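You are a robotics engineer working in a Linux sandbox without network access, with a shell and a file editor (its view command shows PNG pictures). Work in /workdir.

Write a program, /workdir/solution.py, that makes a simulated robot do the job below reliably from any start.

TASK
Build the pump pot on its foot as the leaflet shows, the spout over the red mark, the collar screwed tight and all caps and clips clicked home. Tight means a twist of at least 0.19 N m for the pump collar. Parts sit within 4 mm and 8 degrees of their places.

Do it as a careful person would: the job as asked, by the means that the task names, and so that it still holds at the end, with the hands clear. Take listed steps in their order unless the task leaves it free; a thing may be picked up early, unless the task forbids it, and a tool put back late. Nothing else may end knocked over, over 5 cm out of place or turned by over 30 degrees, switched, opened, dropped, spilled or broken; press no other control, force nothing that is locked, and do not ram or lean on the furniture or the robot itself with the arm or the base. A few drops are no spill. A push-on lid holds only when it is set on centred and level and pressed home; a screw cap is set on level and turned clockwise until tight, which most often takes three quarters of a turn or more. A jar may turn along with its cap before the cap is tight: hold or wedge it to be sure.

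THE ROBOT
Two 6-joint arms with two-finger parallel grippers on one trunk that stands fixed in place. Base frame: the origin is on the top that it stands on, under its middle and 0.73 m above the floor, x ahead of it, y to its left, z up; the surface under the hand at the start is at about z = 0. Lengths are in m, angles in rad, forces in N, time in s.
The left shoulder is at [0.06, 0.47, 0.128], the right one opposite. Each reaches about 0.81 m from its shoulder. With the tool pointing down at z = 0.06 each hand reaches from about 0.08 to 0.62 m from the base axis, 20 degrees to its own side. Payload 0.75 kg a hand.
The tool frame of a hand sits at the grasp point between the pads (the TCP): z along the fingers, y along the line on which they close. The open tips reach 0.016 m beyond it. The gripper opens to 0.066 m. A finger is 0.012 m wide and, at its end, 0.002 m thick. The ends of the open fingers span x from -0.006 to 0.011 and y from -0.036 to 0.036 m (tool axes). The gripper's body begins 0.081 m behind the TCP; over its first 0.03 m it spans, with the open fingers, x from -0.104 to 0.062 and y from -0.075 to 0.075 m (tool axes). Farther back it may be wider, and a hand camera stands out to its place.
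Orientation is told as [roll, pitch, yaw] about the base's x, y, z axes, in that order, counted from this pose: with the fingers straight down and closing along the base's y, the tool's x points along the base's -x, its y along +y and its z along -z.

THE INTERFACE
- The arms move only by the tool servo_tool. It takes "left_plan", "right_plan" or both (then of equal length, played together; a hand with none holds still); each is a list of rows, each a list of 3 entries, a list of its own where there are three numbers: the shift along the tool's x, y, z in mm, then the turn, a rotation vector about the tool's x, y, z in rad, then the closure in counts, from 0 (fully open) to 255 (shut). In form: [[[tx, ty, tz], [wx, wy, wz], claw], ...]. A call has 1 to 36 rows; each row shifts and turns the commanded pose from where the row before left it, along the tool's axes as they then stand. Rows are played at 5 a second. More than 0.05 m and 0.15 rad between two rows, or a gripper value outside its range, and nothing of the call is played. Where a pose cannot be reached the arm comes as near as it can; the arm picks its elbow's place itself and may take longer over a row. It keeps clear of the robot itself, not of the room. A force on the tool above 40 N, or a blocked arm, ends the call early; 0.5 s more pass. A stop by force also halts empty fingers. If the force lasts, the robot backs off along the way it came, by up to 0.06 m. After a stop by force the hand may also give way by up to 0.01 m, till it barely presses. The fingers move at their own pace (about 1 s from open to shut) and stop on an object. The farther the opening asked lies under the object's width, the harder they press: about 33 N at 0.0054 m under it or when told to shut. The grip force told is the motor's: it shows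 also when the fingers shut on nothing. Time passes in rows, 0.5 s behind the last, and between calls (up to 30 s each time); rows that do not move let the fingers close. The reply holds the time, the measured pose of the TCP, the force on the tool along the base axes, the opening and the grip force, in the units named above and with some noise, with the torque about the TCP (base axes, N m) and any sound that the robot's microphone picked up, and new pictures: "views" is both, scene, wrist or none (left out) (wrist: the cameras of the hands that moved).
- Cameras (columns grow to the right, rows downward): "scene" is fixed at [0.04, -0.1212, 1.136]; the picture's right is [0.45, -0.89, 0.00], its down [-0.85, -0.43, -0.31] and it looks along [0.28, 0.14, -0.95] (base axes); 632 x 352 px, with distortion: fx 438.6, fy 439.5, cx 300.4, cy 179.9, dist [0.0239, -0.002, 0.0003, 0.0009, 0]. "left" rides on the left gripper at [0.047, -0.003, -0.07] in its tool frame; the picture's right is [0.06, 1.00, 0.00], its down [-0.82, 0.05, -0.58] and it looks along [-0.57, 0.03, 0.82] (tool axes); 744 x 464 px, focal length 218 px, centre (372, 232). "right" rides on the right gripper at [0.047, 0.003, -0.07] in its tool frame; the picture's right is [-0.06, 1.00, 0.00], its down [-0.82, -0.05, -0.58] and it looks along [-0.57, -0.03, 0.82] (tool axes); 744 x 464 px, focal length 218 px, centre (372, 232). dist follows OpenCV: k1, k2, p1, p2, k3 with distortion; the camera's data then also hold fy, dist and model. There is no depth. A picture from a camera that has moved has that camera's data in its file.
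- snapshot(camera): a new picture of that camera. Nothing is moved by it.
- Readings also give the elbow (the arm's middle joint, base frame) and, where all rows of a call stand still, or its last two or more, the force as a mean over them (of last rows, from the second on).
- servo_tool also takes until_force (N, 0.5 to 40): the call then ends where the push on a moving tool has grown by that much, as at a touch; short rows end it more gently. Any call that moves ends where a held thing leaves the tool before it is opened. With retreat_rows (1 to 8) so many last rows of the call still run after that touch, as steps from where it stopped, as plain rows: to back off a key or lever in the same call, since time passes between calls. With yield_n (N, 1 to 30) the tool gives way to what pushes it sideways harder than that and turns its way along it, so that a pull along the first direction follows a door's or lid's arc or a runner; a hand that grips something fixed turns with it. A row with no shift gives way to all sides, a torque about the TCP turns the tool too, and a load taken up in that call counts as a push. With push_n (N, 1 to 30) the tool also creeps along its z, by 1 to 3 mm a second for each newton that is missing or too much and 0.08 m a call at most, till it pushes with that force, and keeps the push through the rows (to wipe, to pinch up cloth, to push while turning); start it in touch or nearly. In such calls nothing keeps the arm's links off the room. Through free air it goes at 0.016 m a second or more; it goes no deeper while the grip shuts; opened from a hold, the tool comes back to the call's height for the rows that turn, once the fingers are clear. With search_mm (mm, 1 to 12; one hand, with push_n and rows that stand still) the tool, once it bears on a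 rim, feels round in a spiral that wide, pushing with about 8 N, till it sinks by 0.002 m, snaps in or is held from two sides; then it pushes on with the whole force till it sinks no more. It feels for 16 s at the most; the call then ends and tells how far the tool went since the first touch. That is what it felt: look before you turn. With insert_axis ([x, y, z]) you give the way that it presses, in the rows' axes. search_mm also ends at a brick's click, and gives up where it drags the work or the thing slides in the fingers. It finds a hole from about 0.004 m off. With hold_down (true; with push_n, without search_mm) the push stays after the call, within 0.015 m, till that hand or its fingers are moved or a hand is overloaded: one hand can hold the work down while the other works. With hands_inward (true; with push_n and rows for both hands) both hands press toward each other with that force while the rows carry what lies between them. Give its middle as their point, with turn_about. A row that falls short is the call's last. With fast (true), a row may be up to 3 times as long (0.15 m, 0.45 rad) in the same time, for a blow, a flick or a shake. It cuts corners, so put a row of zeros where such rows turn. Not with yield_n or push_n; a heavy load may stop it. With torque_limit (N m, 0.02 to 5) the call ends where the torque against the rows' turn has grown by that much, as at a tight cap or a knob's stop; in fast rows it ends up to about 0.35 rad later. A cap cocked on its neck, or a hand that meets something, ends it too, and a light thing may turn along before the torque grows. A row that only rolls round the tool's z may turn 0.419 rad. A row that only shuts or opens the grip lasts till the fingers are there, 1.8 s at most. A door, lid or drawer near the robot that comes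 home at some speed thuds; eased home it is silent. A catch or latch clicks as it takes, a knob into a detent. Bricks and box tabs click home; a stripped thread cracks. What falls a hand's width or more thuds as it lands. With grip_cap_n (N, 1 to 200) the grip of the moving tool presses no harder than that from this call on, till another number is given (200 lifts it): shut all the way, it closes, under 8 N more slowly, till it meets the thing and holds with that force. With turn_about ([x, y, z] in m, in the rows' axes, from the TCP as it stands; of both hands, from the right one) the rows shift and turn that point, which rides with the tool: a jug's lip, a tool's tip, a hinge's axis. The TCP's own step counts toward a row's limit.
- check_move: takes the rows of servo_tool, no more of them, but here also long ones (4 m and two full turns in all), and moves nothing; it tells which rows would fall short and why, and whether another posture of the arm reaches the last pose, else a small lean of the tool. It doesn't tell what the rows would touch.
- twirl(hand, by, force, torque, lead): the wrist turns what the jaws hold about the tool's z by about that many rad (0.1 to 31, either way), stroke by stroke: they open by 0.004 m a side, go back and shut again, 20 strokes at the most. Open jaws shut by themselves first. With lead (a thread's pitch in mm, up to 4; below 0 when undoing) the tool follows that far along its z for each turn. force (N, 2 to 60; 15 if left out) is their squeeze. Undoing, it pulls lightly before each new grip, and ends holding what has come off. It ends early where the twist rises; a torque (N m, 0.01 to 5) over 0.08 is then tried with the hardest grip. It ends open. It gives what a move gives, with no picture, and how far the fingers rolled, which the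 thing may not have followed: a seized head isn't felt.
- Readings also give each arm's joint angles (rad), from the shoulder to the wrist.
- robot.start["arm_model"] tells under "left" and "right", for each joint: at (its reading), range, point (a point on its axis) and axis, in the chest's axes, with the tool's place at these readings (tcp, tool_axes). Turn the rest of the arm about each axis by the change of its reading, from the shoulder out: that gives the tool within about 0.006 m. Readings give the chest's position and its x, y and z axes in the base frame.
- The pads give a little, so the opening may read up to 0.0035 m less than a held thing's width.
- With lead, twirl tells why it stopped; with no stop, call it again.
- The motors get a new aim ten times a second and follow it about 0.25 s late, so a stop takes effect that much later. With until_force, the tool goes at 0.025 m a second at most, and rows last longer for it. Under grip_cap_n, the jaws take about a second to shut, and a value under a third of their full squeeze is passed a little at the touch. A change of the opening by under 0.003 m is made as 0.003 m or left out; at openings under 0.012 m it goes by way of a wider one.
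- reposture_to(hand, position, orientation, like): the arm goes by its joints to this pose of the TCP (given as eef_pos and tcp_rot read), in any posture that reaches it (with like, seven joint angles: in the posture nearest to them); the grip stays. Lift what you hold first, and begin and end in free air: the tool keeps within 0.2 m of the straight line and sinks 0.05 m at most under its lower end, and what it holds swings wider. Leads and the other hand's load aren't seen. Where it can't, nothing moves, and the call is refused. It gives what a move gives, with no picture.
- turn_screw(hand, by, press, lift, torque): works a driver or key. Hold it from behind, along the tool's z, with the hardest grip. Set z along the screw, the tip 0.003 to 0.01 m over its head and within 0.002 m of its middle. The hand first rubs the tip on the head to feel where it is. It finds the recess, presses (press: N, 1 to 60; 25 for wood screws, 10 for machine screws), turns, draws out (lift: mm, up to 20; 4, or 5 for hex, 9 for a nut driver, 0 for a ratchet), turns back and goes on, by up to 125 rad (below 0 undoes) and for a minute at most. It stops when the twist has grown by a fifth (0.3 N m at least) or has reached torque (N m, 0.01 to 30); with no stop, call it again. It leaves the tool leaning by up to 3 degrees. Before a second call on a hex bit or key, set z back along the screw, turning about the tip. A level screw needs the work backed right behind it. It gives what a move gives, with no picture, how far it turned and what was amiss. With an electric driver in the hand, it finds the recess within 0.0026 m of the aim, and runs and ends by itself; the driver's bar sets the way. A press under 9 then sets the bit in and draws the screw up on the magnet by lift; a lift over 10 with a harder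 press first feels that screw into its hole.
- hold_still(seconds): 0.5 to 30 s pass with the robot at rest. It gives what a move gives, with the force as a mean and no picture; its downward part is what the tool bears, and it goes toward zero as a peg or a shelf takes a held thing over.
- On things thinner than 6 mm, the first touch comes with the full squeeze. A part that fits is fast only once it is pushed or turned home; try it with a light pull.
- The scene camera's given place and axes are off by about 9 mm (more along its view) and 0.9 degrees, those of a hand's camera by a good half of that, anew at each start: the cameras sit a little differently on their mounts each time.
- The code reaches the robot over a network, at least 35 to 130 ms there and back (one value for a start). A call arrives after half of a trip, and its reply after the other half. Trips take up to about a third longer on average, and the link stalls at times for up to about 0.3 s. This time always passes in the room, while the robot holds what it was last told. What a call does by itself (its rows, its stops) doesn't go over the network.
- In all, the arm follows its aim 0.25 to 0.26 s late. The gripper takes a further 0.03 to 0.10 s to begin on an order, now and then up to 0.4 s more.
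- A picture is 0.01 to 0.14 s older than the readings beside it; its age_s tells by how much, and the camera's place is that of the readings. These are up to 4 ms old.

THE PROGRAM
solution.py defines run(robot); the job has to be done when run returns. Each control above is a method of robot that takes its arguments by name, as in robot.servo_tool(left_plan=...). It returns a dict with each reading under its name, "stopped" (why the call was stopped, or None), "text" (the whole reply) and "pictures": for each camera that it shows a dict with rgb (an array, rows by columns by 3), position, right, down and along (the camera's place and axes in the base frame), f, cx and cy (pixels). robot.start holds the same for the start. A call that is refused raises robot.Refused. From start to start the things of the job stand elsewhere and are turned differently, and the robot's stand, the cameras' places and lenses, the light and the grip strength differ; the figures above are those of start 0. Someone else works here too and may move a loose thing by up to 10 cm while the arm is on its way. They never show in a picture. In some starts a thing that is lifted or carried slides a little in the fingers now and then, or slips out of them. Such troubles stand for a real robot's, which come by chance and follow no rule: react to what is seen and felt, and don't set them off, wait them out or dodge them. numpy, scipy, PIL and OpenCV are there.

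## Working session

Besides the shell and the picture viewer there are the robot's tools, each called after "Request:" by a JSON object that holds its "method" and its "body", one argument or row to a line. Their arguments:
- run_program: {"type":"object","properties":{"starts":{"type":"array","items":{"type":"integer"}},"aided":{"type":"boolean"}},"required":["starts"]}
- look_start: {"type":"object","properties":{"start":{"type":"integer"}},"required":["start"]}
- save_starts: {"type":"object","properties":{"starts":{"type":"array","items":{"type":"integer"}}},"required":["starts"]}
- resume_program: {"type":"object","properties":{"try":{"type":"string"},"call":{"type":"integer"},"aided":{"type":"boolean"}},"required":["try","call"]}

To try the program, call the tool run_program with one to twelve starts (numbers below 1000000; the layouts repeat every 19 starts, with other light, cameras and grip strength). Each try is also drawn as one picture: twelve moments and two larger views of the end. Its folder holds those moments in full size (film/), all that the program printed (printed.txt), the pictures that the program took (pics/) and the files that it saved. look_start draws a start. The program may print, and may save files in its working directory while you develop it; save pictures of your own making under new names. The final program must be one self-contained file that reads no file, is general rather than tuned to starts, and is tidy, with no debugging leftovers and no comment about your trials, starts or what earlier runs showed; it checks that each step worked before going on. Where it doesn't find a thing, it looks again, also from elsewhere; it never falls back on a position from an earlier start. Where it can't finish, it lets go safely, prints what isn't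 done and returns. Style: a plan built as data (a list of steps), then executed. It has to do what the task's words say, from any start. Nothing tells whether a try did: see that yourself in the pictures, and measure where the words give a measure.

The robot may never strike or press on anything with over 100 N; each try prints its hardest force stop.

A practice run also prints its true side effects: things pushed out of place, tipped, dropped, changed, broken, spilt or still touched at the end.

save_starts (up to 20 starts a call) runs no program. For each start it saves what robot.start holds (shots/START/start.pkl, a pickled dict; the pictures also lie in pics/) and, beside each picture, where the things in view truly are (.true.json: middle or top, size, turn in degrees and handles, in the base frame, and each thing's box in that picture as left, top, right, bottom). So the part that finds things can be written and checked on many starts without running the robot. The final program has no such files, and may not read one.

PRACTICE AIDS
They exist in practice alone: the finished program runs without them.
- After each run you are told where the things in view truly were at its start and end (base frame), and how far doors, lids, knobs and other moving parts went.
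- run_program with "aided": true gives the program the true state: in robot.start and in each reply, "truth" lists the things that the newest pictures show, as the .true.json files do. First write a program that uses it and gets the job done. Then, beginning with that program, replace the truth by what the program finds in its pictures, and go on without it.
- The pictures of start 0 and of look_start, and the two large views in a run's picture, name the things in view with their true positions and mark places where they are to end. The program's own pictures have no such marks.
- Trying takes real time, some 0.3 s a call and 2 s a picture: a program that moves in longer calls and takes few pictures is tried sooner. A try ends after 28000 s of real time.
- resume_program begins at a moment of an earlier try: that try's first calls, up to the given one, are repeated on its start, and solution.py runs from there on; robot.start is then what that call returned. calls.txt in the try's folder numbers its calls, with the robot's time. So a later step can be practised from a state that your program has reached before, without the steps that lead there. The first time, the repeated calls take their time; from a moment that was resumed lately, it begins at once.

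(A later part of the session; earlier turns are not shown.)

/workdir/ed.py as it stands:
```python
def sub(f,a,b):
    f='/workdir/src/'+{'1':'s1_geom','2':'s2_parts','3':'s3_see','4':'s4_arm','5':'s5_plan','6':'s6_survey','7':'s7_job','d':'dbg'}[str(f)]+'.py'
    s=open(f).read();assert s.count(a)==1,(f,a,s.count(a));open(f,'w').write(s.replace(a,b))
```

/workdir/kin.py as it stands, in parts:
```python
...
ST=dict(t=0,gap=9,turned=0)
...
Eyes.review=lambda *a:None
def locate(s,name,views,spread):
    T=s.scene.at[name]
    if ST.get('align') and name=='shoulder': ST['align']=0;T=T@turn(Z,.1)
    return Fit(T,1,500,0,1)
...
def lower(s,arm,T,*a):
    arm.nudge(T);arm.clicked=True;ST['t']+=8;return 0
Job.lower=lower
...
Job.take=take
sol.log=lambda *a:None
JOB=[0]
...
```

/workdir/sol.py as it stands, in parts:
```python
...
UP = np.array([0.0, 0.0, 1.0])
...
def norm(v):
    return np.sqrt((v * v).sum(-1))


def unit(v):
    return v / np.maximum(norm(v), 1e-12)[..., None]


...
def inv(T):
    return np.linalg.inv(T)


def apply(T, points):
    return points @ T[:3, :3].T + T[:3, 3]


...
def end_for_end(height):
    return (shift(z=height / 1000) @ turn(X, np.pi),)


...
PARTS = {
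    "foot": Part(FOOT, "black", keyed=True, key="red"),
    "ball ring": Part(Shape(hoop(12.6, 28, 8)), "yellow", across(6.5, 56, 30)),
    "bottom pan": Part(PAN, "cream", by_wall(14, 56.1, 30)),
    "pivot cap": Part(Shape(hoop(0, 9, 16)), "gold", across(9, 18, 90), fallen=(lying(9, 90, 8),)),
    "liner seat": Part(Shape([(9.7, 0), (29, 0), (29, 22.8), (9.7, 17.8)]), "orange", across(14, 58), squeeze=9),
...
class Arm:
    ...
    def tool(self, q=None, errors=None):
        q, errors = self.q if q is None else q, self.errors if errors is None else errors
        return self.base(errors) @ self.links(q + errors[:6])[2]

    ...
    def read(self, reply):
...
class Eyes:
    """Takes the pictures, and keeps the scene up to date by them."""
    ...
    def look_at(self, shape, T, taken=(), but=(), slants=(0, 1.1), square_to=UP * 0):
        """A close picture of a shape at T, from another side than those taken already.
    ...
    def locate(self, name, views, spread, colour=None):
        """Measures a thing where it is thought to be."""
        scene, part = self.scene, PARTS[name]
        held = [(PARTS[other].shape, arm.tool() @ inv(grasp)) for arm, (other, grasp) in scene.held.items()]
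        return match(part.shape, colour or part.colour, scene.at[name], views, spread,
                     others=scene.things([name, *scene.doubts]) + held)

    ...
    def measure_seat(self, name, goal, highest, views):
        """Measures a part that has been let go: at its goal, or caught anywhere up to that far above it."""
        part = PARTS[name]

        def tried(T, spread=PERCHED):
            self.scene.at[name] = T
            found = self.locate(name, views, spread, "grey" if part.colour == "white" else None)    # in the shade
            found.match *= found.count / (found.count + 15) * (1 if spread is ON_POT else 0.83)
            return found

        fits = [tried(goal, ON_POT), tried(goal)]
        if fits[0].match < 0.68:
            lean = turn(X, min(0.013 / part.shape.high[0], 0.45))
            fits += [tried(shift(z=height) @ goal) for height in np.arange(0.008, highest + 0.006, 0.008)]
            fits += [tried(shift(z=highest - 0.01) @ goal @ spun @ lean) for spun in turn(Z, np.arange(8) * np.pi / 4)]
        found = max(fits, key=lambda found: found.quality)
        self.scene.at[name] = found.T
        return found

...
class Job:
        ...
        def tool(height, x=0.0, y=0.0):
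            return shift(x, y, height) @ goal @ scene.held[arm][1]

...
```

```bash
cd /workdir && python - <<'E'
from ed import sub
sub(6,'if fits[0].match < 0.68:','if fits[0].quality < 0.6:')
s=open('kin.py').read()
s=s.replace("arm.clicked=True","arm.clicks+=1").replace("def locate(s,name,views,spread):","def locate(s,name,views,spread,colour=None):")
s=s.replace("sol.log=lambda","""from t9 import AX
def tell_ends(s,name):
    T=s.scene.at[name];V=[]
    for k in range(2): V.append(s.look_at(PARTS[name].shape,T,V,[name],(0,1.5),T[:3,2]))
    if not s.__dict__.get('told') and n in AX and np.cos(np.arctan2(T[1,2],T[0,2])-np.radians(AX[n]))<0: s.scene.at[name]=T@end_for_end(130)[0]
    s.told=1
Eyes.tell_ends=tell_ends
def swing(s,arm,on):
    T=arm.tool()@inv(s.scene.held[arm][1])
    try: v=s.look_at(PARTS[on].shape,s.scene.at[on],[],[on],(.8,1.5),T[:3,0]);d=v.T[:3,3]-apply(s.scene.at[on],UP*.04);ST['mv'].append('watch d%.0f slant %.0f'%(norm(d)*1e3,np.degrees(np.arccos(unit(d)[2]))))
    except NoWay: ST['mv'].append('NO WATCH')
Eyes.measure_swing=swing
sol.log=lambda""")
open('kin.py','w').write(s)
E
cat src/s[0-9]*.py src/dbg.py > sol.py; export OMP_NUM_THREADS=1; (timeout 570 python kin.py 0 1 2 3 4 5 6 > v/k1.txt 2>&1 &  timeout 570 python kin.py 9 10 11 13 15 16 17 > v/k2.txt 2>&1; wait); cat v/k1.txt v/k2.txt | grep "jacket\|spout\|18 handle\|FAIL\|f[1-9]\|Error\|fit " | cut -c1-170
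```

```text
0 6 steel jacket OK  f0 ['l 2.8 p142', 'l 2.5 p15'] gap 11 t292 cpu 15.6
0 11 spout        OK  f0 ['l 3.8 p38', 'l 1.7 p15'] gap 2 t572 cpu 4.4
0 18 handle       OK  f0 ['l 1.7 p25', 'watch d218 slant 46'] gap 22 t1064 cpu 1.6
1 6 steel jacket OK  f0 ['l 1.8 p38', 'l 1.6 p15'] gap 15 t288 cpu 8.7
1 11 spout        OK  f0 ['r 2.7 p38', 'l 1.5 p0'] gap 2 t567 cpu 3.0
1 18 handle       OK  f0 ['l 1.6 p25', 'watch d227 slant 68'] gap 23 t1049 cpu 3.7
2 6 steel jacket OK  f0 ['l 2.5 p38', 'l 1.3 p0'] gap 12 t294 cpu 9.2
2 11 spout        OK  f0 ['r 2.9 p38', 'l 1.5 p0'] gap 2 t623 cpu 2.5
2 18 handle       OK  f0 ['l 1.5 p20', 'watch d206 slant 93'] gap 24 t1154 cpu 1.2
3 6 steel jacket OK  f0 ['l 3.0 p142', 'l 2.7 p15'] gap 12 t285 cpu 14.9
3 11 spout        OK  f0 ['r 3.3 p45', 'l 1.6 p15'] gap 2 t596 cpu 2.8
3 18 handle       OK  f0 ['l 1.8 p35', 'watch d221 slant 41'] gap 14 t1087 cpu 2.4
4 6 steel jacket OK  f0 ['l 3.8 p30'] gap 15 t255 cpu 1.2
4 11 spout        OK  f0 ['l 1.5 p90', 'r 3.0 p38', 'l 1.5 p0'] gap 2 t631 cpu 6.9
4 18 handle       OK  f0 ['l 2.3 p40', 'watch d222 slant 97'] gap 21 t1123 cpu 1.2
5 6 steel jacket OK  f0 ['l 3.6 p142', 'l 3.0 p15'] gap 17 t302 cpu 14.6
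5 11 spout        OK  f0 ['r 2.6 p90', 'r 1.7 p90', 'l 3.1 p38', 'l 1.6 p15'] gap 2 t679 cpu 10.7
5 18 handle       OK  f0 ['l 1.8 p30', 'watch d231 slant 39'] gap 15 t1179 cpu 2.3
6 6 steel jacket OK  f0 ['l 3.2 p133', 'l 2.7 p15'] gap 10 t296 cpu 13.3
6 11 spout        OK  f0 ['r 3.0 p38', 'l 1.5 p15'] gap 2 t573 cpu 2.4
6 18 handle       OK  f0 ['l 3.4 p30', 'watch d227 slant 45'] gap 10 t1043 cpu 3.6
9 6 steel jacket OK  f0 ['l 3.8 p133', 'l 2.2 p15'] gap 17 t300 cpu 14.9
9 11 spout        OK  f0 ['r 3.4 p38', 'l 1.6 p0'] gap 2 t630 cpu 3.0
9 18 handle       OK  f0 ['l 1.6 p20', 'watch d208 slant 46'] gap 20 t1146 cpu 1.7
10 6 steel jacket OK  f0 ['l 3.2 p30'] gap 19 t288 cpu 1.4
fit neck seal: no hand can take the neck seal
10 8 neck seal    OK  f1 ['r 2.8 p15'] gap 10 t390 cpu 7.6
10 11 spout        OK  f0 ['l 3.0 p38', 'r 2.0 p15'] gap 2 t574 cpu 3.2
10 18 handle       OK  f0 ['l 2.9 p30', 'watch d222 slant 64'] gap 24 t1051 cpu 2.1
11 6 steel jacket OK  f0 ['l 3.4 p133', 'r 2.5 p38', 'r 2.0 p30'] gap 4 t344 cpu 23.4
11 11 spout        OK  f0 ['r 1.3 p90', 'l 2.8 p38', 'r 1.6 p15'] gap 2 t669 cpu 6.6
11 18 handle       OK  f0 ['l 2.4 p45', 'watch d247 slant 84'] gap 16 t1160 cpu 1.6
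13 6 steel jacket OK  f0 ['l 3.5 p55', 'r 1.5 p15'] gap 13 t291 cpu 9.1
fit spout: no hand can take the spout
13 11 spout        OK  f1 ['r 2.4 p90', 'l 0.9 p90', 'l 2.4 p38', 'r 1.6 p0'] gap 2 t663 cpu 19.5
13 18 handle       OK  f0 ['r 1.9 p35', 'watch d235 slant 88'] gap 16 t1125 cpu 1.1
15 6 steel jacket OK  f0 ['l 3.7 p125', 'l 3.2 p30'] gap 10 t304 cpu 14.7
fit spout: no hand can take the spout
fit spout: no hand can take the spout
fit spout: no hand can take the spout
fit spout: no hand can take the spout
fit spout: no hand can take the spout
15 11 spout        FAIL f4 [] gap 9000 t555 cpu 47.9
15 18 handle       OK  f0 ['r 2.1 p35', 'watch d219 slant 37'] gap 14 t1033 cpu 2.5
16 6 steel jacket OK  f0 ['l 4.1 p142', 'l 3.4 p15'] gap 21 t295 cpu 13.3
16 11 spout        OK  f0 ['r 1.4 p90', 'l 3.4 p38', 'l 1.7 p15'] gap 2 t622 cpu 6.2
16 18 handle       OK  f0 ['l 2.1 p40', 'watch d230 slant 80'] gap 27 t1111 cpu 1.2
17 6 steel jacket OK  f0 ['l 4.4 p30'] gap 7 t258 cpu 1.2
17 11 spout        OK  f0 ['l 1.8 p90', 'l 3.3 p38', 'r 3.4 p0'] gap 2 t586 cpu 8.6
17 18 handle       OK  f0 ['l 2.0 p40', 'watch d231 slant 82'] gap 16 t1060 cpu 1.9
```

```bash
cd /workdir && ls && wc -l src/*.py && cat why.py && cat kin.py
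```

```text
arm0.py
arm1.py
ba1.py
ba2.py
base.py
cal1.py
dev.py
e.py
e1.py
e2.py
ed.py
ex0.py
ex1.py
ex2.py
ex3.py
ex3b.py
ex4.py
ex5.py
kin.py
leafposes.py
lg
log.txt
m1.py
m_body.py
m_gain.py
m_survey.py
mk
mon.txt
ms.py
o1.txt
o2.txt
o3.txt
o4.txt
pf.py
pics
plan1.py
plan_leaf.py
plot.py
rect.py
rp.py
runs
sh.py
shapes1.py
shapes2.py
shots
sol.py
solution.py
src
src_bak1
src_bak2
start0
sv.py
t.py
t10.py
t11.py
t12.py
t13.py
t14.py
t15.py
t16.py
t2.py
t3.py
t4.py
t5.py
t6.py
t7.py
t8.py
t9.py
v
vis1.py
vw.py
why.py
   114 src/dbg.py
   214 src/s1_geom.py
   132 src/s2_parts.py
   193 src/s3_see.py
   207 src/s4_arm.py
   285 src/s5_plan.py
   485 src/s6_survey.py
   477 src/s7_job.py
  2107 total
from sv import *
def advance(job,name):
    sc=job.scene
    for st in PLAN[1:]:
        if st.part==name: return st
        if st.action=='fit': sc.at[st.part]=job.place_of(st);sc.pot.append(st.part)
def why(sc,name,T,rise,room):
    part=PARTS[name]
    for arm in sc.arms:
        G=(T@part.grasps).reshape(-1,4,4);W=np.repeat(part.widths,part.spins);P=np.repeat(part.slants,part.spins)
        st=np.array([G,G@shift(z=-BACK_OFF),shift(z=rise)@G]);q=arm.joints(st);ok=~np.isnan(q).any(-1);res=[]
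        for k in np.nonzero(ok.all(0))[0]:
            m,r=arm.balls(q[:,k],hand_balls(opening_for(W[k],room)));d={'table':(m[:,4:,2]-r[4:]).min()}
            for n,(sh,A) in list(zip(['baseL','baseR','mast','room','leaf'],sc.fixtures()))+[(n,(PARTS[n].shape,T if n==name else A)) for n,A in sc.at.items()]:
                if norm(apply(A,sh.middle)-T[:3,3])<sh.radius+.4: d[n]=(sh.distance(apply(inv(A),m[:,4:].reshape(-1,3))).reshape(3,-1)-r[4:]).min()
            b=min(d,key=d.get);res.append((round(d[b]*1e3,1),b,int(np.degrees(P[k]))))
        print('   ',arm.side,'ik',ok.sum(1),ok.all(0).sum(),sorted(res)[::-1][:5])
if __name__=='__main__':
  ims=[]
  for a in sys.argv[1:]:
    n,name=a.split(':');job,V,tr=loadscene(int(n),True);sc=job.scene;T=sc.at[name];sh=PARTS[name].shape
    ims.append(overlay(best_views(V,sh,T)[0],sh,[T],n=380,half=.2))
    st=advance(job,name);print(n,name,apply(T,sh.middle)*1e3,'z',T[:3,2].round(2).tolist(),'yaw',np.degrees(yaw_of(T)).round(),'shelf',sc.at['shelf'][:2,3]*1e3,'foot',sc.at['foot'][:2,3]*1e3,np.degrees(yaw_of(sc.at['foot'])).round())
    why(sc,name,T,PARTS[name].rise,ROOMY)
    for al in PARTS[name].alike: why(sc,name,T@al,PARTS[name].rise,ROOMY)
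    print('  goal');why(sc,name,shift(z=st.let_go)@job.place_of(st),max(st.lift,st.entry)-st.let_go+HOVER,.008)
  sheet(ims,4)
from sv import *
import sol,types
ST=dict(t=0,gap=9,turned=0)
def play(s,aims,*a_,**k):
    sc=JOB[0].scene;qs=np.array([a-s.sag-s.way*FRICTION if a is not s.aim else s.q for a in aims])
    ST['t']+=.65+.2*len(aims)
    if len(aims)>8 and ST.get('go'): ST['gap']=min(ST['gap'],sc.clearance(s,qs,sc.load(s)).min())
    if not ST.get('hold'): s.q=qs[-1]
    s.aim=aims[-1];s.width=max(FULL_OPEN*(1-s.claw/255),ST.get('w',{}).get(s,0));return {}
Arm.play=play;Arm.give=lambda *a:0*a[0].q
_jaws=Arm.jaws
def jaws(s,w,*a):
    if ST.get('screw') and w==0: ST['turned']+=1;s.torque=np.array([0,0,0.]);w=.058
    ST['w']={};_jaws(s,w if w>0 else .012);ST['t']+=1
Arm.jaws=jaws
_nudge=Arm.nudge
def nudge(s,T,*a):
    _nudge(s,T,*a)
    if ST.get('screw'): s.torque=-s.tool()[:3,2]*(ST['turned']>10)*.7
Arm.nudge=nudge
_go=Scene.go
def go(s,arm,q):
    ST['go']=1
    try: _go(s,arm,q)
    finally: ST['go']=0
Scene.go=go
Eyes.look=lambda s,arm:types.SimpleNamespace(arm=arm,T=arm.tool()@arm.lens(),tool=arm.tool(),q=arm.q)
Eyes.review=lambda *a:None
def locate(s,name,views,spread,colour=None):
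    T=s.scene.at[name]
    if ST.get('align') and name=='shoulder': ST['align']=0;T=T@turn(Z,.1)
    return Fit(T,1,500,0,1)
Eyes.locate=locate;Eyes.measure_hold=lambda s,v:1.
def lower(s,arm,T,*a):
    arm.nudge(T);arm.clicks+=1;ST['t']+=8;return 0
Job.lower=lower
_take=Job.take
def take(s,name,hold):
    _take(s,name,hold);hold.arm.width=hold.width;ST['w']={hold.arm:hold.width};ST['mv'].append('%s%s %.1f p%.0f'%('' if name==ST['name'] else name+' ',hold.arm.side[0],hold.cost,np.degrees(np.pi-tilt_of(hold.grasp))))
Job.take=take
from t9 import AX
def tell_ends(s,name):
    T=s.scene.at[name];V=[]
    for k in range(2): V.append(s.look_at(PARTS[name].shape,T,V,[name],(0,1.5),T[:3,2]))
    if not s.__dict__.get('told') and n in AX and np.cos(np.arctan2(T[1,2],T[0,2])-np.radians(AX[n]))<0: s.scene.at[name]=T@end_for_end(130)[0]
    s.told=1
Eyes.tell_ends=tell_ends
def swing(s,arm,on):
    T=arm.tool()@inv(s.scene.held[arm][1])
    try: v=s.look_at(PARTS[on].shape,s.scene.at[on],[],[on],(.8,1.5),T[:3,0]);d=v.T[:3,3]-apply(s.scene.at[on],UP*.04);ST['mv'].append('watch d%.0f slant %.0f'%(norm(d)*1e3,np.degrees(np.arccos(unit(d)[2]))))
    except NoWay: ST['mv'].append('NO WATCH')
Eyes.measure_swing=swing
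sol.log=lambda *a:None
JOB=[0]
for n in map(int,sys.argv[1:]):
    job,V,tr=loadscene(n);JOB[0]=job;ST.update(t=0,turned=0);del V
    for k,step in list(enumerate(PLAN))[1:]:
        ST.update(gap=9,mv=[],name=step.part,screw=step.action=='screw',align=step.action=='align');t0=time.time()
        ok=job.carry_out(step)
        print(n,k,'%-12s'%step.part,'OK ' if ok else 'FAIL','f%d'%job.failures,ST['mv'],'gap %.0f'%(ST['gap']*1e3),'t%.0f'%ST['t'],'cpu %.1f'%(time.time()-t0),flush=True)
        if not ok:
            job.scene.held={};job.scene.at[step.part]=job.place_of(step);job.scene.pot.append(step.part)
            for a in job.scene.arms: a.q=a.home.copy()
```

```bash
cd /workdir && cat src/s1_geom.py src/s2_parts.py
```

```text
"""Builds the pump pot on its foot, in the order of the leaflet.

The arms first look over the table; the parts that they see also calibrate the arms and their cameras.
Then the steps of PLAN are carried out: each part is found, taken, measured in the hand, set in its place
and checked there. Poses are 4 x 4 matrices in the base frame; lengths are in m, those of shapes in mm.
"""
from contextlib import suppress
from copy import copy
from dataclasses import dataclass

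import cv2
import numpy as np
from scipy.optimize import least_squares
from scipy.spatial import ConvexHull
from scipy.spatial.transform import Rotation

UP = np.array([0.0, 0.0, 1.0])
X, Y, Z = 0, 1, 2
RANDOM = np.random.default_rng(0)


class Trouble(Exception):
    """Something did not go as meant."""


class NoWay(Trouble):
    """An arm cannot get where it is wanted; it has not moved."""


class NoRoom(NoWay):
    """A hand has no room where it would have to let a part go."""


# ---------------------------------------------------------------- geometry

def norm(v):
    return np.sqrt((v * v).sum(-1))


def unit(v):
    return v / np.maximum(norm(v), 1e-12)[..., None]


def pose(rotation=np.eye(3), position=(0, 0, 0)):
    T = np.eye(4)
    T[:3, :3], T[:3, 3] = rotation, position
    return T


def shift(x=0.0, y=0.0, z=0.0):
    return pose(position=(x, y, z))


def turn(axis, angle):
    """The turn about one of the axes X, Y, Z; an array of angles gives an array of poses."""
    i, j = (axis + 1) % 3, (axis + 2) % 3
    T = np.zeros(np.shape(angle) + (4, 4))
    T[..., axis, axis] = T[..., 3, 3] = 1
    T[..., i, i] = T[..., j, j] = np.cos(angle)
    T[..., j, i] = np.sin(angle)
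    T[..., i, j] = -T[..., j, i]
    return T


def inv(T):
    return np.linalg.inv(T)


def apply(T, points):
    return points @ T[:3, :3].T + T[:3, 3]


def twist(x):
    """The pose of a rotation vector and a shift, given as six numbers."""
    return pose(Rotation.from_rotvec(x[:3]).as_matrix(), x[3:])


def untwist(T):
    return np.r_[Rotation.from_matrix(T[:3, :3]).as_rotvec(), T[:3, 3]]


def tilt_of(T):
    return np.arccos(np.clip(T[2, 2], -1, 1))


def yaw_of(T):
    return np.arctan2(T[1, 0] - T[0, 1], T[0, 0] + T[1, 1])


def wrap(angle):
    return (angle + np.pi) % (2 * np.pi) - np.pi


# ---------------------------------------------------------------- shapes

def box(x0, x1, y0, y1, z0, z1):
    return [(x, y, z) for x in (x0, x1) for y in (y0, y1) for z in (z0, z1)]


def prism(outline, half_width):
    return [(x, y, z) for x in (-half_width, half_width) for y, z in outline]


class Shape:
    """A profile of (r, z) points, anticlockwise, turned about z, and convex blocks given by their corners."""

    def __init__(self, profile=(), blocks=()):
        self.profile = np.array(profile, float).reshape(-1, 2) / 1000
        self.sides = np.roll(self.profile, -1, 0) - self.profile
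        self.normals = unit(self.sides[:, ::-1] * [1, -1])
        self.blocks = [np.array(corners, float) / 1000 for corners in blocks]
        self.planes, self.lines = [], []
        for corners in self.blocks:
            hull = ConvexHull(corners)
            self.planes.append(np.unique(hull.equations.round(6), axis=0))
            for face, neighbours in enumerate(hull.neighbors):
                for k, other in enumerate(neighbours):
                    n0, n1 = hull.equations[[face, other], :3]
                    if other > face and n0 @ n1 < 0.99:
                        self.lines.append((*corners[np.delete(hull.simplices[face], k)], n0, n1))
        self.points = np.vstack(self.blocks + [self.wire(0.022)])
        ring = turn(Z, np.arange(16) * np.pi / 8)[:, :3, :3]
        self.pieces = [np.linspace(b[:, None], b, 6).reshape(-1, 3) for b in self.blocks]
        self.pieces += [(ring @ [[r0, r1], [0, 0], [z0, z1]]).swapaxes(1, 2).reshape(-1, 3) for (r0, z0), (r1, z1)
                                     in zip(self.profile, self.profile + self.sides) if z1 > z0]
        self.low, self.high = self.points.min(0), self.points.max(0)
        self.middle = (self.low + self.high) / 2
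        self.radius = norm(self.points - self.middle).max()

    def wire(self, step):
        """Points spread over the turned surface and along the edges of the blocks."""
        points = [np.linspace(a, b, int(norm(b - a) / step) + 2) for a, b, _, _ in self.lines]
        for start, side in zip(self.profile, self.sides):
            for r, z in np.linspace(start, start + side, int(norm(side) / step) + 1, endpoint=False):
                angles = np.linspace(0, 2 * np.pi, 4 * int(1.6 * r / step + 1.6), endpoint=False)
                points.append(np.c_[r * np.cos(angles), r * np.sin(angles), z + 0 * angles])
        return np.vstack(points)

    def distance(self, points):
        """How far the points lie outside the shape."""
        nearest = np.full(len(points), np.inf)
        if len(self.profile):
            r = np.hypot(points[:, :1], points[:, 1:2]) - self.profile[:, 0]
            z = points[:, 2:] - self.profile[:, 1]
            dr, dz = self.sides.T
            along = np.clip((r * dr + z * dz) / (dr * dr + dz * dz), 0, 1)
            crossed = ((z < 0) != (z < dz)) & ((r * dz < z * dr) == (dz > 0))
            nearest = np.hypot(r - along * dr, z - along * dz).min(1) * (1 - 2 * (crossed.sum(1) % 2))
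        for planes in self.planes:
            beyond = points @ planes[:, :3].T + planes[:, 3]
            nearest = np.minimum(nearest, beyond.max(1))
        return nearest

    def hides(self, eye, points):
        """Which of the points the shape hides from the eye."""
        rays = points - eye
        hidden = np.zeros(len(points), bool)
        if len(self.profile):
            a, b = self.normals.T
            c = (self.normals * self.profile).sum(1) - b * eye[2]
            e = b * rays[:, 2:]
            square = a * a * (rays[:, :2] ** 2).sum(1)[:, None] - e * e
            square = np.where(abs(square) < 1e-16, 1e-16, square)
            linear = a * a * (rays[:, :2] @ eye[:2])[:, None] + c * e
            root = linear ** 2 - square * (a * a * (eye[:2] @ eye[:2]) - c * c)
            for sign in (-1, 1):
                t = (sign * np.sqrt(np.maximum(root, 0)) - linear) / square
                r = np.hypot(eye[0] + t * rays[:, :1], eye[1] + t * rays[:, 1:2]) - self.profile[:, 0]
                z = eye[2] + t * rays[:, 2:] - self.profile[:, 1]
                along = (r * self.sides[:, 0] + z * self.sides[:, 1]) / (self.sides ** 2).sum(1)
                on_side = (root > -1e-16) & (along >= 0) & (along <= 1) & (abs(r * a + z * b) < 1e-5)
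                hidden |= (on_side & (t > 0) & (t < 1)).any(1)
        for planes in self.planes:
            slope = rays @ planes[:, :3].T
            t = -(planes[:, :3] @ eye + planes[:, 3]) / np.where(abs(slope) < 1e-12, 1e-12, slope)
            hidden |= np.where(slope < 0, t, 0).max(1, initial=0) < np.where(slope >= 0, t, 1).min(1, initial=1)
        return hidden

    def edges(self, eye, step):
        """Points on the edges that the eye sees, their tangents and normals, and which lie on the outline."""
        found = []

        def add(points, *vectors):
            found.append([points] + [np.broadcast_to(v, points.shape) for v in vectors])

        def shares(length):
            count = int(length / step + 0.6)
            return (np.arange(count)[:, None] + 0.5) / max(count, 1)

        away, bearing = np.hypot(eye[0], eye[1]), np.arctan2(eye[1], eye[0])
        for i, (r, z) in enumerate(self.profile):
            n0, n1, side = self.normals[i - 1], self.normals[i], self.sides[i]
            if r > 0:
                angles = bearing + np.linspace(0, 2 * np.pi, int(2 * np.pi * r / step) + 6, endpoint=False)
                out = np.c_[np.cos(angles), np.sin(angles), 0 * angles]
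                add(out * r + UP * z, out[:, [1, 0, 2]] * [-1, 1, 0], out * n0[0] + UP * n0[1],
                    out * n1[0] + UP * n1[1])
            grazing = n1[0] * r - n1[1] * (eye[2] - z)
            if abs(grazing) < abs(n1[0]) * away and r + side[0] / 2 > 0:
                line = self.profile[i] + shares(norm(side)) * side
                for sign in (-1, 1):
                    angle = bearing + sign * np.arccos(grazing / n1[0] / away)
                    out = np.array([np.cos(angle), np.sin(angle), 0])
                    normal, lean = out * n1[0] + UP * n1[1], unit(eye - out * r - UP * z) * 0.3
                    add(line[:, :1] * out + line[:, 1:] * UP, unit(out * side[0] + UP * side[1]),
                        normal + lean, normal - lean)
        for a, b, n0, n1 in self.lines:
            add(a + shares(norm(b - a)) * (b - a), unit(b - a), n0, n1)
        points, tangents, n0, n1 = (np.concatenate(column) for column in zip(*found))
        facing0, facing1 = ((n * (eye - points)).sum(1) > 0 for n in (n0, n1))
        normals, outline = unit(n0 + n1), facing0 != facing1
        keep = outline | (facing0 & ((n0 * n1).sum(1) < 0.85))
        keep[keep] = ~self.hides(eye, points[keep] + normals[keep] * 2e-4)
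        return points[keep], tangents[keep], normals[keep], outline[keep]


# ---------------------------------------------------------------- the parts

PAD = np.array([0.003, 0.0, 0.012])     # the point of the tool, just behind the fingertips, that a pinch is made at
FULL_OPEN = 0.0659


@dataclass
class Part:
    """A thing on the table. It stands on z = 0 of its own frame as it will stand in the pot."""
    shape: Shape
    colour: str
    pinches: tuple = ()     # (pose in the part with y along the closing line, width, pitches about that line)
    spins: int = 24         # in how many directions about its z it can be pinched
    keyed: bool = False     # whether its turn about z matters in the pot
    squeeze: float = 200    # the most force that it is held with; little for what is soft
    rests: tuple = (np.eye(4),)     # the poses in which it can lie on the table
    fallen: tuple = ()      # those in which it may lie besides, after a fall
    cues: tuple = ()        # what it is looked for by, besides its colour
    alike: tuple = ()       # other poses that it can be taken in: end for end, or leant over by the closing fingers
    rise: float = 0.012     # how far it is lifted straight up
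    weak_pinches: tuple = ()        # those that only do to move it to a better place
    tippy: bool = False     # whether it is stood on the table only as a last resort
    key: str = ""           # the colour of its blocks, if only they show how it is turned
    grooved: bool = False   # whether only its grooves tell which end is its top

    def __post_init__(self):
        spun = turn(Z, np.arange(self.spins) * 2 * np.pi / self.spins)
        kinds = [(at, width, pitch) for at, width, pitches in [*self.pinches, *self.weak_pinches]
                 for pitch in np.radians(pitches)]
        self.grasps = np.array([spun @ at @ turn(Y, np.pi + pitch) @ shift(*-PAD) for at, _, pitch in kinds])
        self.widths = np.array([width for _, width, _ in kinds])
        self.slants = np.array([pitch for _, _, pitch in kinds])
        self.weak = np.where(np.arange(len(kinds)) < sum(len(pinch[2]) for pinch in self.pinches), 0, np.inf)[:, None]


def across(z, diameter, most=45):
    return [(shift(z=z / 1000), diameter / 1000, range(-most, most + 1, 15))]


def by_wall(z, radius, most=45):
    return [(shift(0, side * radius / 1000, z / 1000), 0.003, range(-most, most + 1, 15)) for side in (-1, 1)]


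def spout_sides(y, z):
    return [(shift(0, y / 1000, z / 1000) @ turn(Z, side * np.pi / 2), 0.0134, range(-45, 46, 15)) for side in (-1, 1)]


def hoop(inner, outer, height):
    return [(inner, 0), (outer - 0.7, 0), (outer, 0.9), (outer, height - 1), (outer - 0.8, height), (inner, height)]


def lying(height, lean, along):
    """The pose of a part whose z leans by so many degrees, with the point so far along it at that height."""
    return shift(z=height / 1000) @ turn(Y, np.radians(lean)) @ shift(z=-along / 1000)


def end_for_end(height):
    return (shift(z=height / 1000) @ turn(X, np.pi),)


def mirrored(*blocks):
    return [[(side * x, y, z) for x, y, z in block] for block in blocks for side in (-1, 1)]


FOOT = Shape([(0, 0), (60, 0), (60, 6.5), (59.2, 7.6), (12, 7.6), (12, 13), (10.5, 14.5), (4.9, 14.5), (4.9, 29.7),
              (3.5, 31.5), (0, 31.5)], [[(x, y, z) for x, y in ((-11, -58), (11, -58), (0, -72)) for z in (0, 8)]])
PAN = Shape([(5.5, 0), (57.3, 0), (58, 1), (58, 27), (57.3, 28), (56, 28), (54.7, 26.5), (54.7, 4), (5.5, 4)])
LINER = Shape([(0, 0), (20.9, 0), (32.6, 8.4), (40.9, 17.6), (43.8, 29.4), (43.8, 86), (40.9, 98.6), (33.8, 108.6),
               (21, 113.4), (21, 133.7), (17.1, 133.7), (17.1, 108.6), (0, 108.6)])
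SHOULDER = Shape([(55, 0), (58, 0), (58, 19.3), (56.4, 22.5), (28.2, 22.5), (28.2, 82.2), (25.9, 82.2), (25.9, 22.5),
                  (21.2, 22.5), (21.2, 19.5), (55, 19.5)],
                 mirrored(box(7.8, 10.7, -52.4, -31.1, 22.5, 31.2), box(35.7, 39, -10.5, 10.5, 22.5, 34.8),
                          box(49.1, 52.4, -10.5, 10.5, 22.5, 34.8), box(39, 49.1, 7.8, 10.5, 22.5, 34.8),
                          box(39, 49.1, -10.5, -7.8, 22.5, 34.8)))
RISER = Shape([(0, 0), (4, 0), (4, 104.7), (12.7, 104.7), (16, 108.1), (16, 119.1), (23.3, 119.1), (23.3, 132.2),
               (22.4, 133), (0, 133)])
SPOUT = Shape(blocks=[prism([(26.7, 0), (26.7, 18.5), (-12, 18.5), (-26.7, 7.1), (-26.7, 0)], 6.7)])
BELLOWS = Shape([(11.9, 0), (23, 0), (24.5, 1.5), (24.5, 25.5), (23.6, 27.7), (13.4, 27.7), (11.9, 26)])
SPRING = Shape([(8.3, 0.7), (9.1, 0.7), (10.3, 1.9), (10.3, 25.1), (9.1, 26.3), (8.3, 26.3)])
PLATE = Shape([(0, 0), (24.7, 0), (24.7, 3.7), (15, 3.7), (15, 26.1), (13.5, 27.7), (0, 27.7)])
COLLAR = Shape([(29, 0), (31.9, 0), (31.9, 8.7), (27.9, 11.2), (27.9, 21.3), (15.6, 21.3), (15.6, 19), (26, 19),
                (29, 9)])
PRESS_CAP = Shape([(0, 0), (20.9, 0), (20.9, 11.4), (18.4, 13.7), (0, 13.7)])
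HANDLE = Shape(blocks=mirrored(box(39.4, 48.9, -6.1, 6.1, 0, 115.6))
               + [prism([(-6.1, 115.6), (6.1, 115.6), (6.1, 126), (4.1, 128), (-4.1, 128), (-6.1, 126)], 48.9)])
HOLDER = Shape(blocks=[box(-57.9, 57.9, -19.8, 19.8, 0, 7)]
               + mirrored(box(30.3, 57.9, 8.3, 17.7, 7, 33), box(30.3, 57.9, -17.7, -8.3, 7, 33)))
STAND = Shape([(0, 0), (35.6, 0), (35.6, 7.5), (34.6, 8.5), (11, 8.5), (11, 68.3), (10, 69.3), (6.6, 69.3),
               (4.6, 67.3), (4.6, 8.5), (0, 8.5)])

SHELF = Shape(blocks=[box(0, 12, -224, 224, 124, 136), box(24, 90, -218, -206, 0, 124), box(24, 90, 206, 218, 0, 124)])

JACKET_PINCHES = [(shift(-way * aside, side * 0.0527, z), 0.003, [way * pitch]) for way in (-1, 1) for side in (-1, 1)
                  for aside, z, pitch in ((0.004, 0.122, 38), (0.007, 0.126, 47), (0.008, 0.1285, 55))]
JACKET_PINCHES += [(end_for_end(130)[0] @ at, *rest) for at, *rest in JACKET_PINCHES + by_wall(116, 52.7, 30)]
RISER_PINCHES = [(shift(z=z), 0.008, (-135, -120, -105, -90, -75, -60, -45, 45, 60, 75, 90, 105, 120, 135)) for z in (0.09, 0.055)]
SPOUT_PINCHES = [(turn(Z, half) @ shift(0.0038 * np.sin(np.radians(pitch)), 0, 0.0048 + 0.0038 * np.cos(np.radians(pitch))),
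                   0.0534, [pitch]) for half in (0, np.pi) for pitch in (-60, -52, -45, -38, -30, 30, 38, 45, 52, 60)]
SPOUT_PINCHES += [(shift(0, 0.004, 0.0092) @ turn(Y, side * np.pi / 2) @ turn(Z, half * np.pi / 2) @ shift(z=0.002), 0.0185,
                   (-60, -52, -45, -38, -30, -15, 0, 15, 30, 38, 45, 52, 60)) for side in (-1, 1) for half in (-1, 1)]
SPOUT_PINCHES += spout_sides(-4, 12)

PARTS = {
    "foot": Part(FOOT, "black", keyed=True, key="red"),
    "ball ring": Part(Shape(hoop(12.6, 28, 8)), "yellow", across(6.5, 56, 30)),
    "bottom pan": Part(PAN, "cream", by_wall(14, 56.1, 30)),
    "pivot cap": Part(Shape(hoop(0, 9, 16)), "gold", across(9, 18, 90), fallen=(lying(9, 90, 8),)),
    "liner seat": Part(Shape([(9.7, 0), (29, 0), (29, 22.8), (9.7, 17.8)]), "orange", across(14, 58), squeeze=9),
    "glass liner": Part(LINER, "metal", across(121, 42, 90), fallen=(lying(43.8, 90, 60),)),
    "steel jacket": Part(Shape([(51.3, 0), (54, 0), (54, 130), (51.3, 130)]), "metal", by_wall(116, 52.7, 30),
                         rests=(np.eye(4), lying(54, 90, 65)), grooved=True, cues=("bright",),
                         weak_pinches=JACKET_PINCHES),
    "trim band": Part(Shape(hoop(55, 58.3, 16)), "red", by_wall(13.5, 56.6, 15)),
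    "neck seal": Part(Shape(hoop(22.4, 27.8, 8)), "blue", by_wall(7.5, 25.1, 15)),
    "shoulder": Part(SHOULDER, "cream", across(66, 56.4), keyed=True, key="cream"),
    "riser tube": Part(RISER, "black", across(127, 46.6, 90), weak_pinches=RISER_PINCHES, rests=(lying(13.6, 80.8, 67),), cues=("metal",)),
    "spout": Part(SPOUT, "black", spout_sides(10, 15.5), weak_pinches=SPOUT_PINCHES, spins=1, keyed=True,
                  rests=(np.eye(4), lying(6.7, 90, 9), lying(6.7, -90, 9))),
    "bellows": Part(BELLOWS, "white", across(23, 49, 90), squeeze=12, fallen=(lying(24.5, 90, 14),)),
    "spring": Part(SPRING, "metal", across(21, 21.4, 90), fallen=(lying(10.7, 90, 13.5),), alike=end_for_end(27)),
    "push plate": Part(PLATE, "tan", across(20, 30)),
    "collar": Part(COLLAR, "black", across(16.5, 60, 30)),
    "press cap": Part(PRESS_CAP, "red", across(7.5, 41.8)),
    "handle": Part(HANDLE, "black", [(shift(z=0.123), 0.0122, range(-60, -14, 5))], spins=2, rise=0.034, tippy=True,
                   alike=tuple(shift(z=0.013) @ turn(X, lean) @ shift(z=-0.013) for lean in (-0.11, 0.11))),
    "handle holder": Part(HOLDER, "wood", spins=2),
    "shelf": Part(SHELF, "wood"),
    "riser stand": Part(STAND, "metal"),
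    "tower": Part(SHOULDER, "cream", [(shift(z=0.055), 0.0564, (-90, -80, -70, 70, 80, 90))]),
}
```

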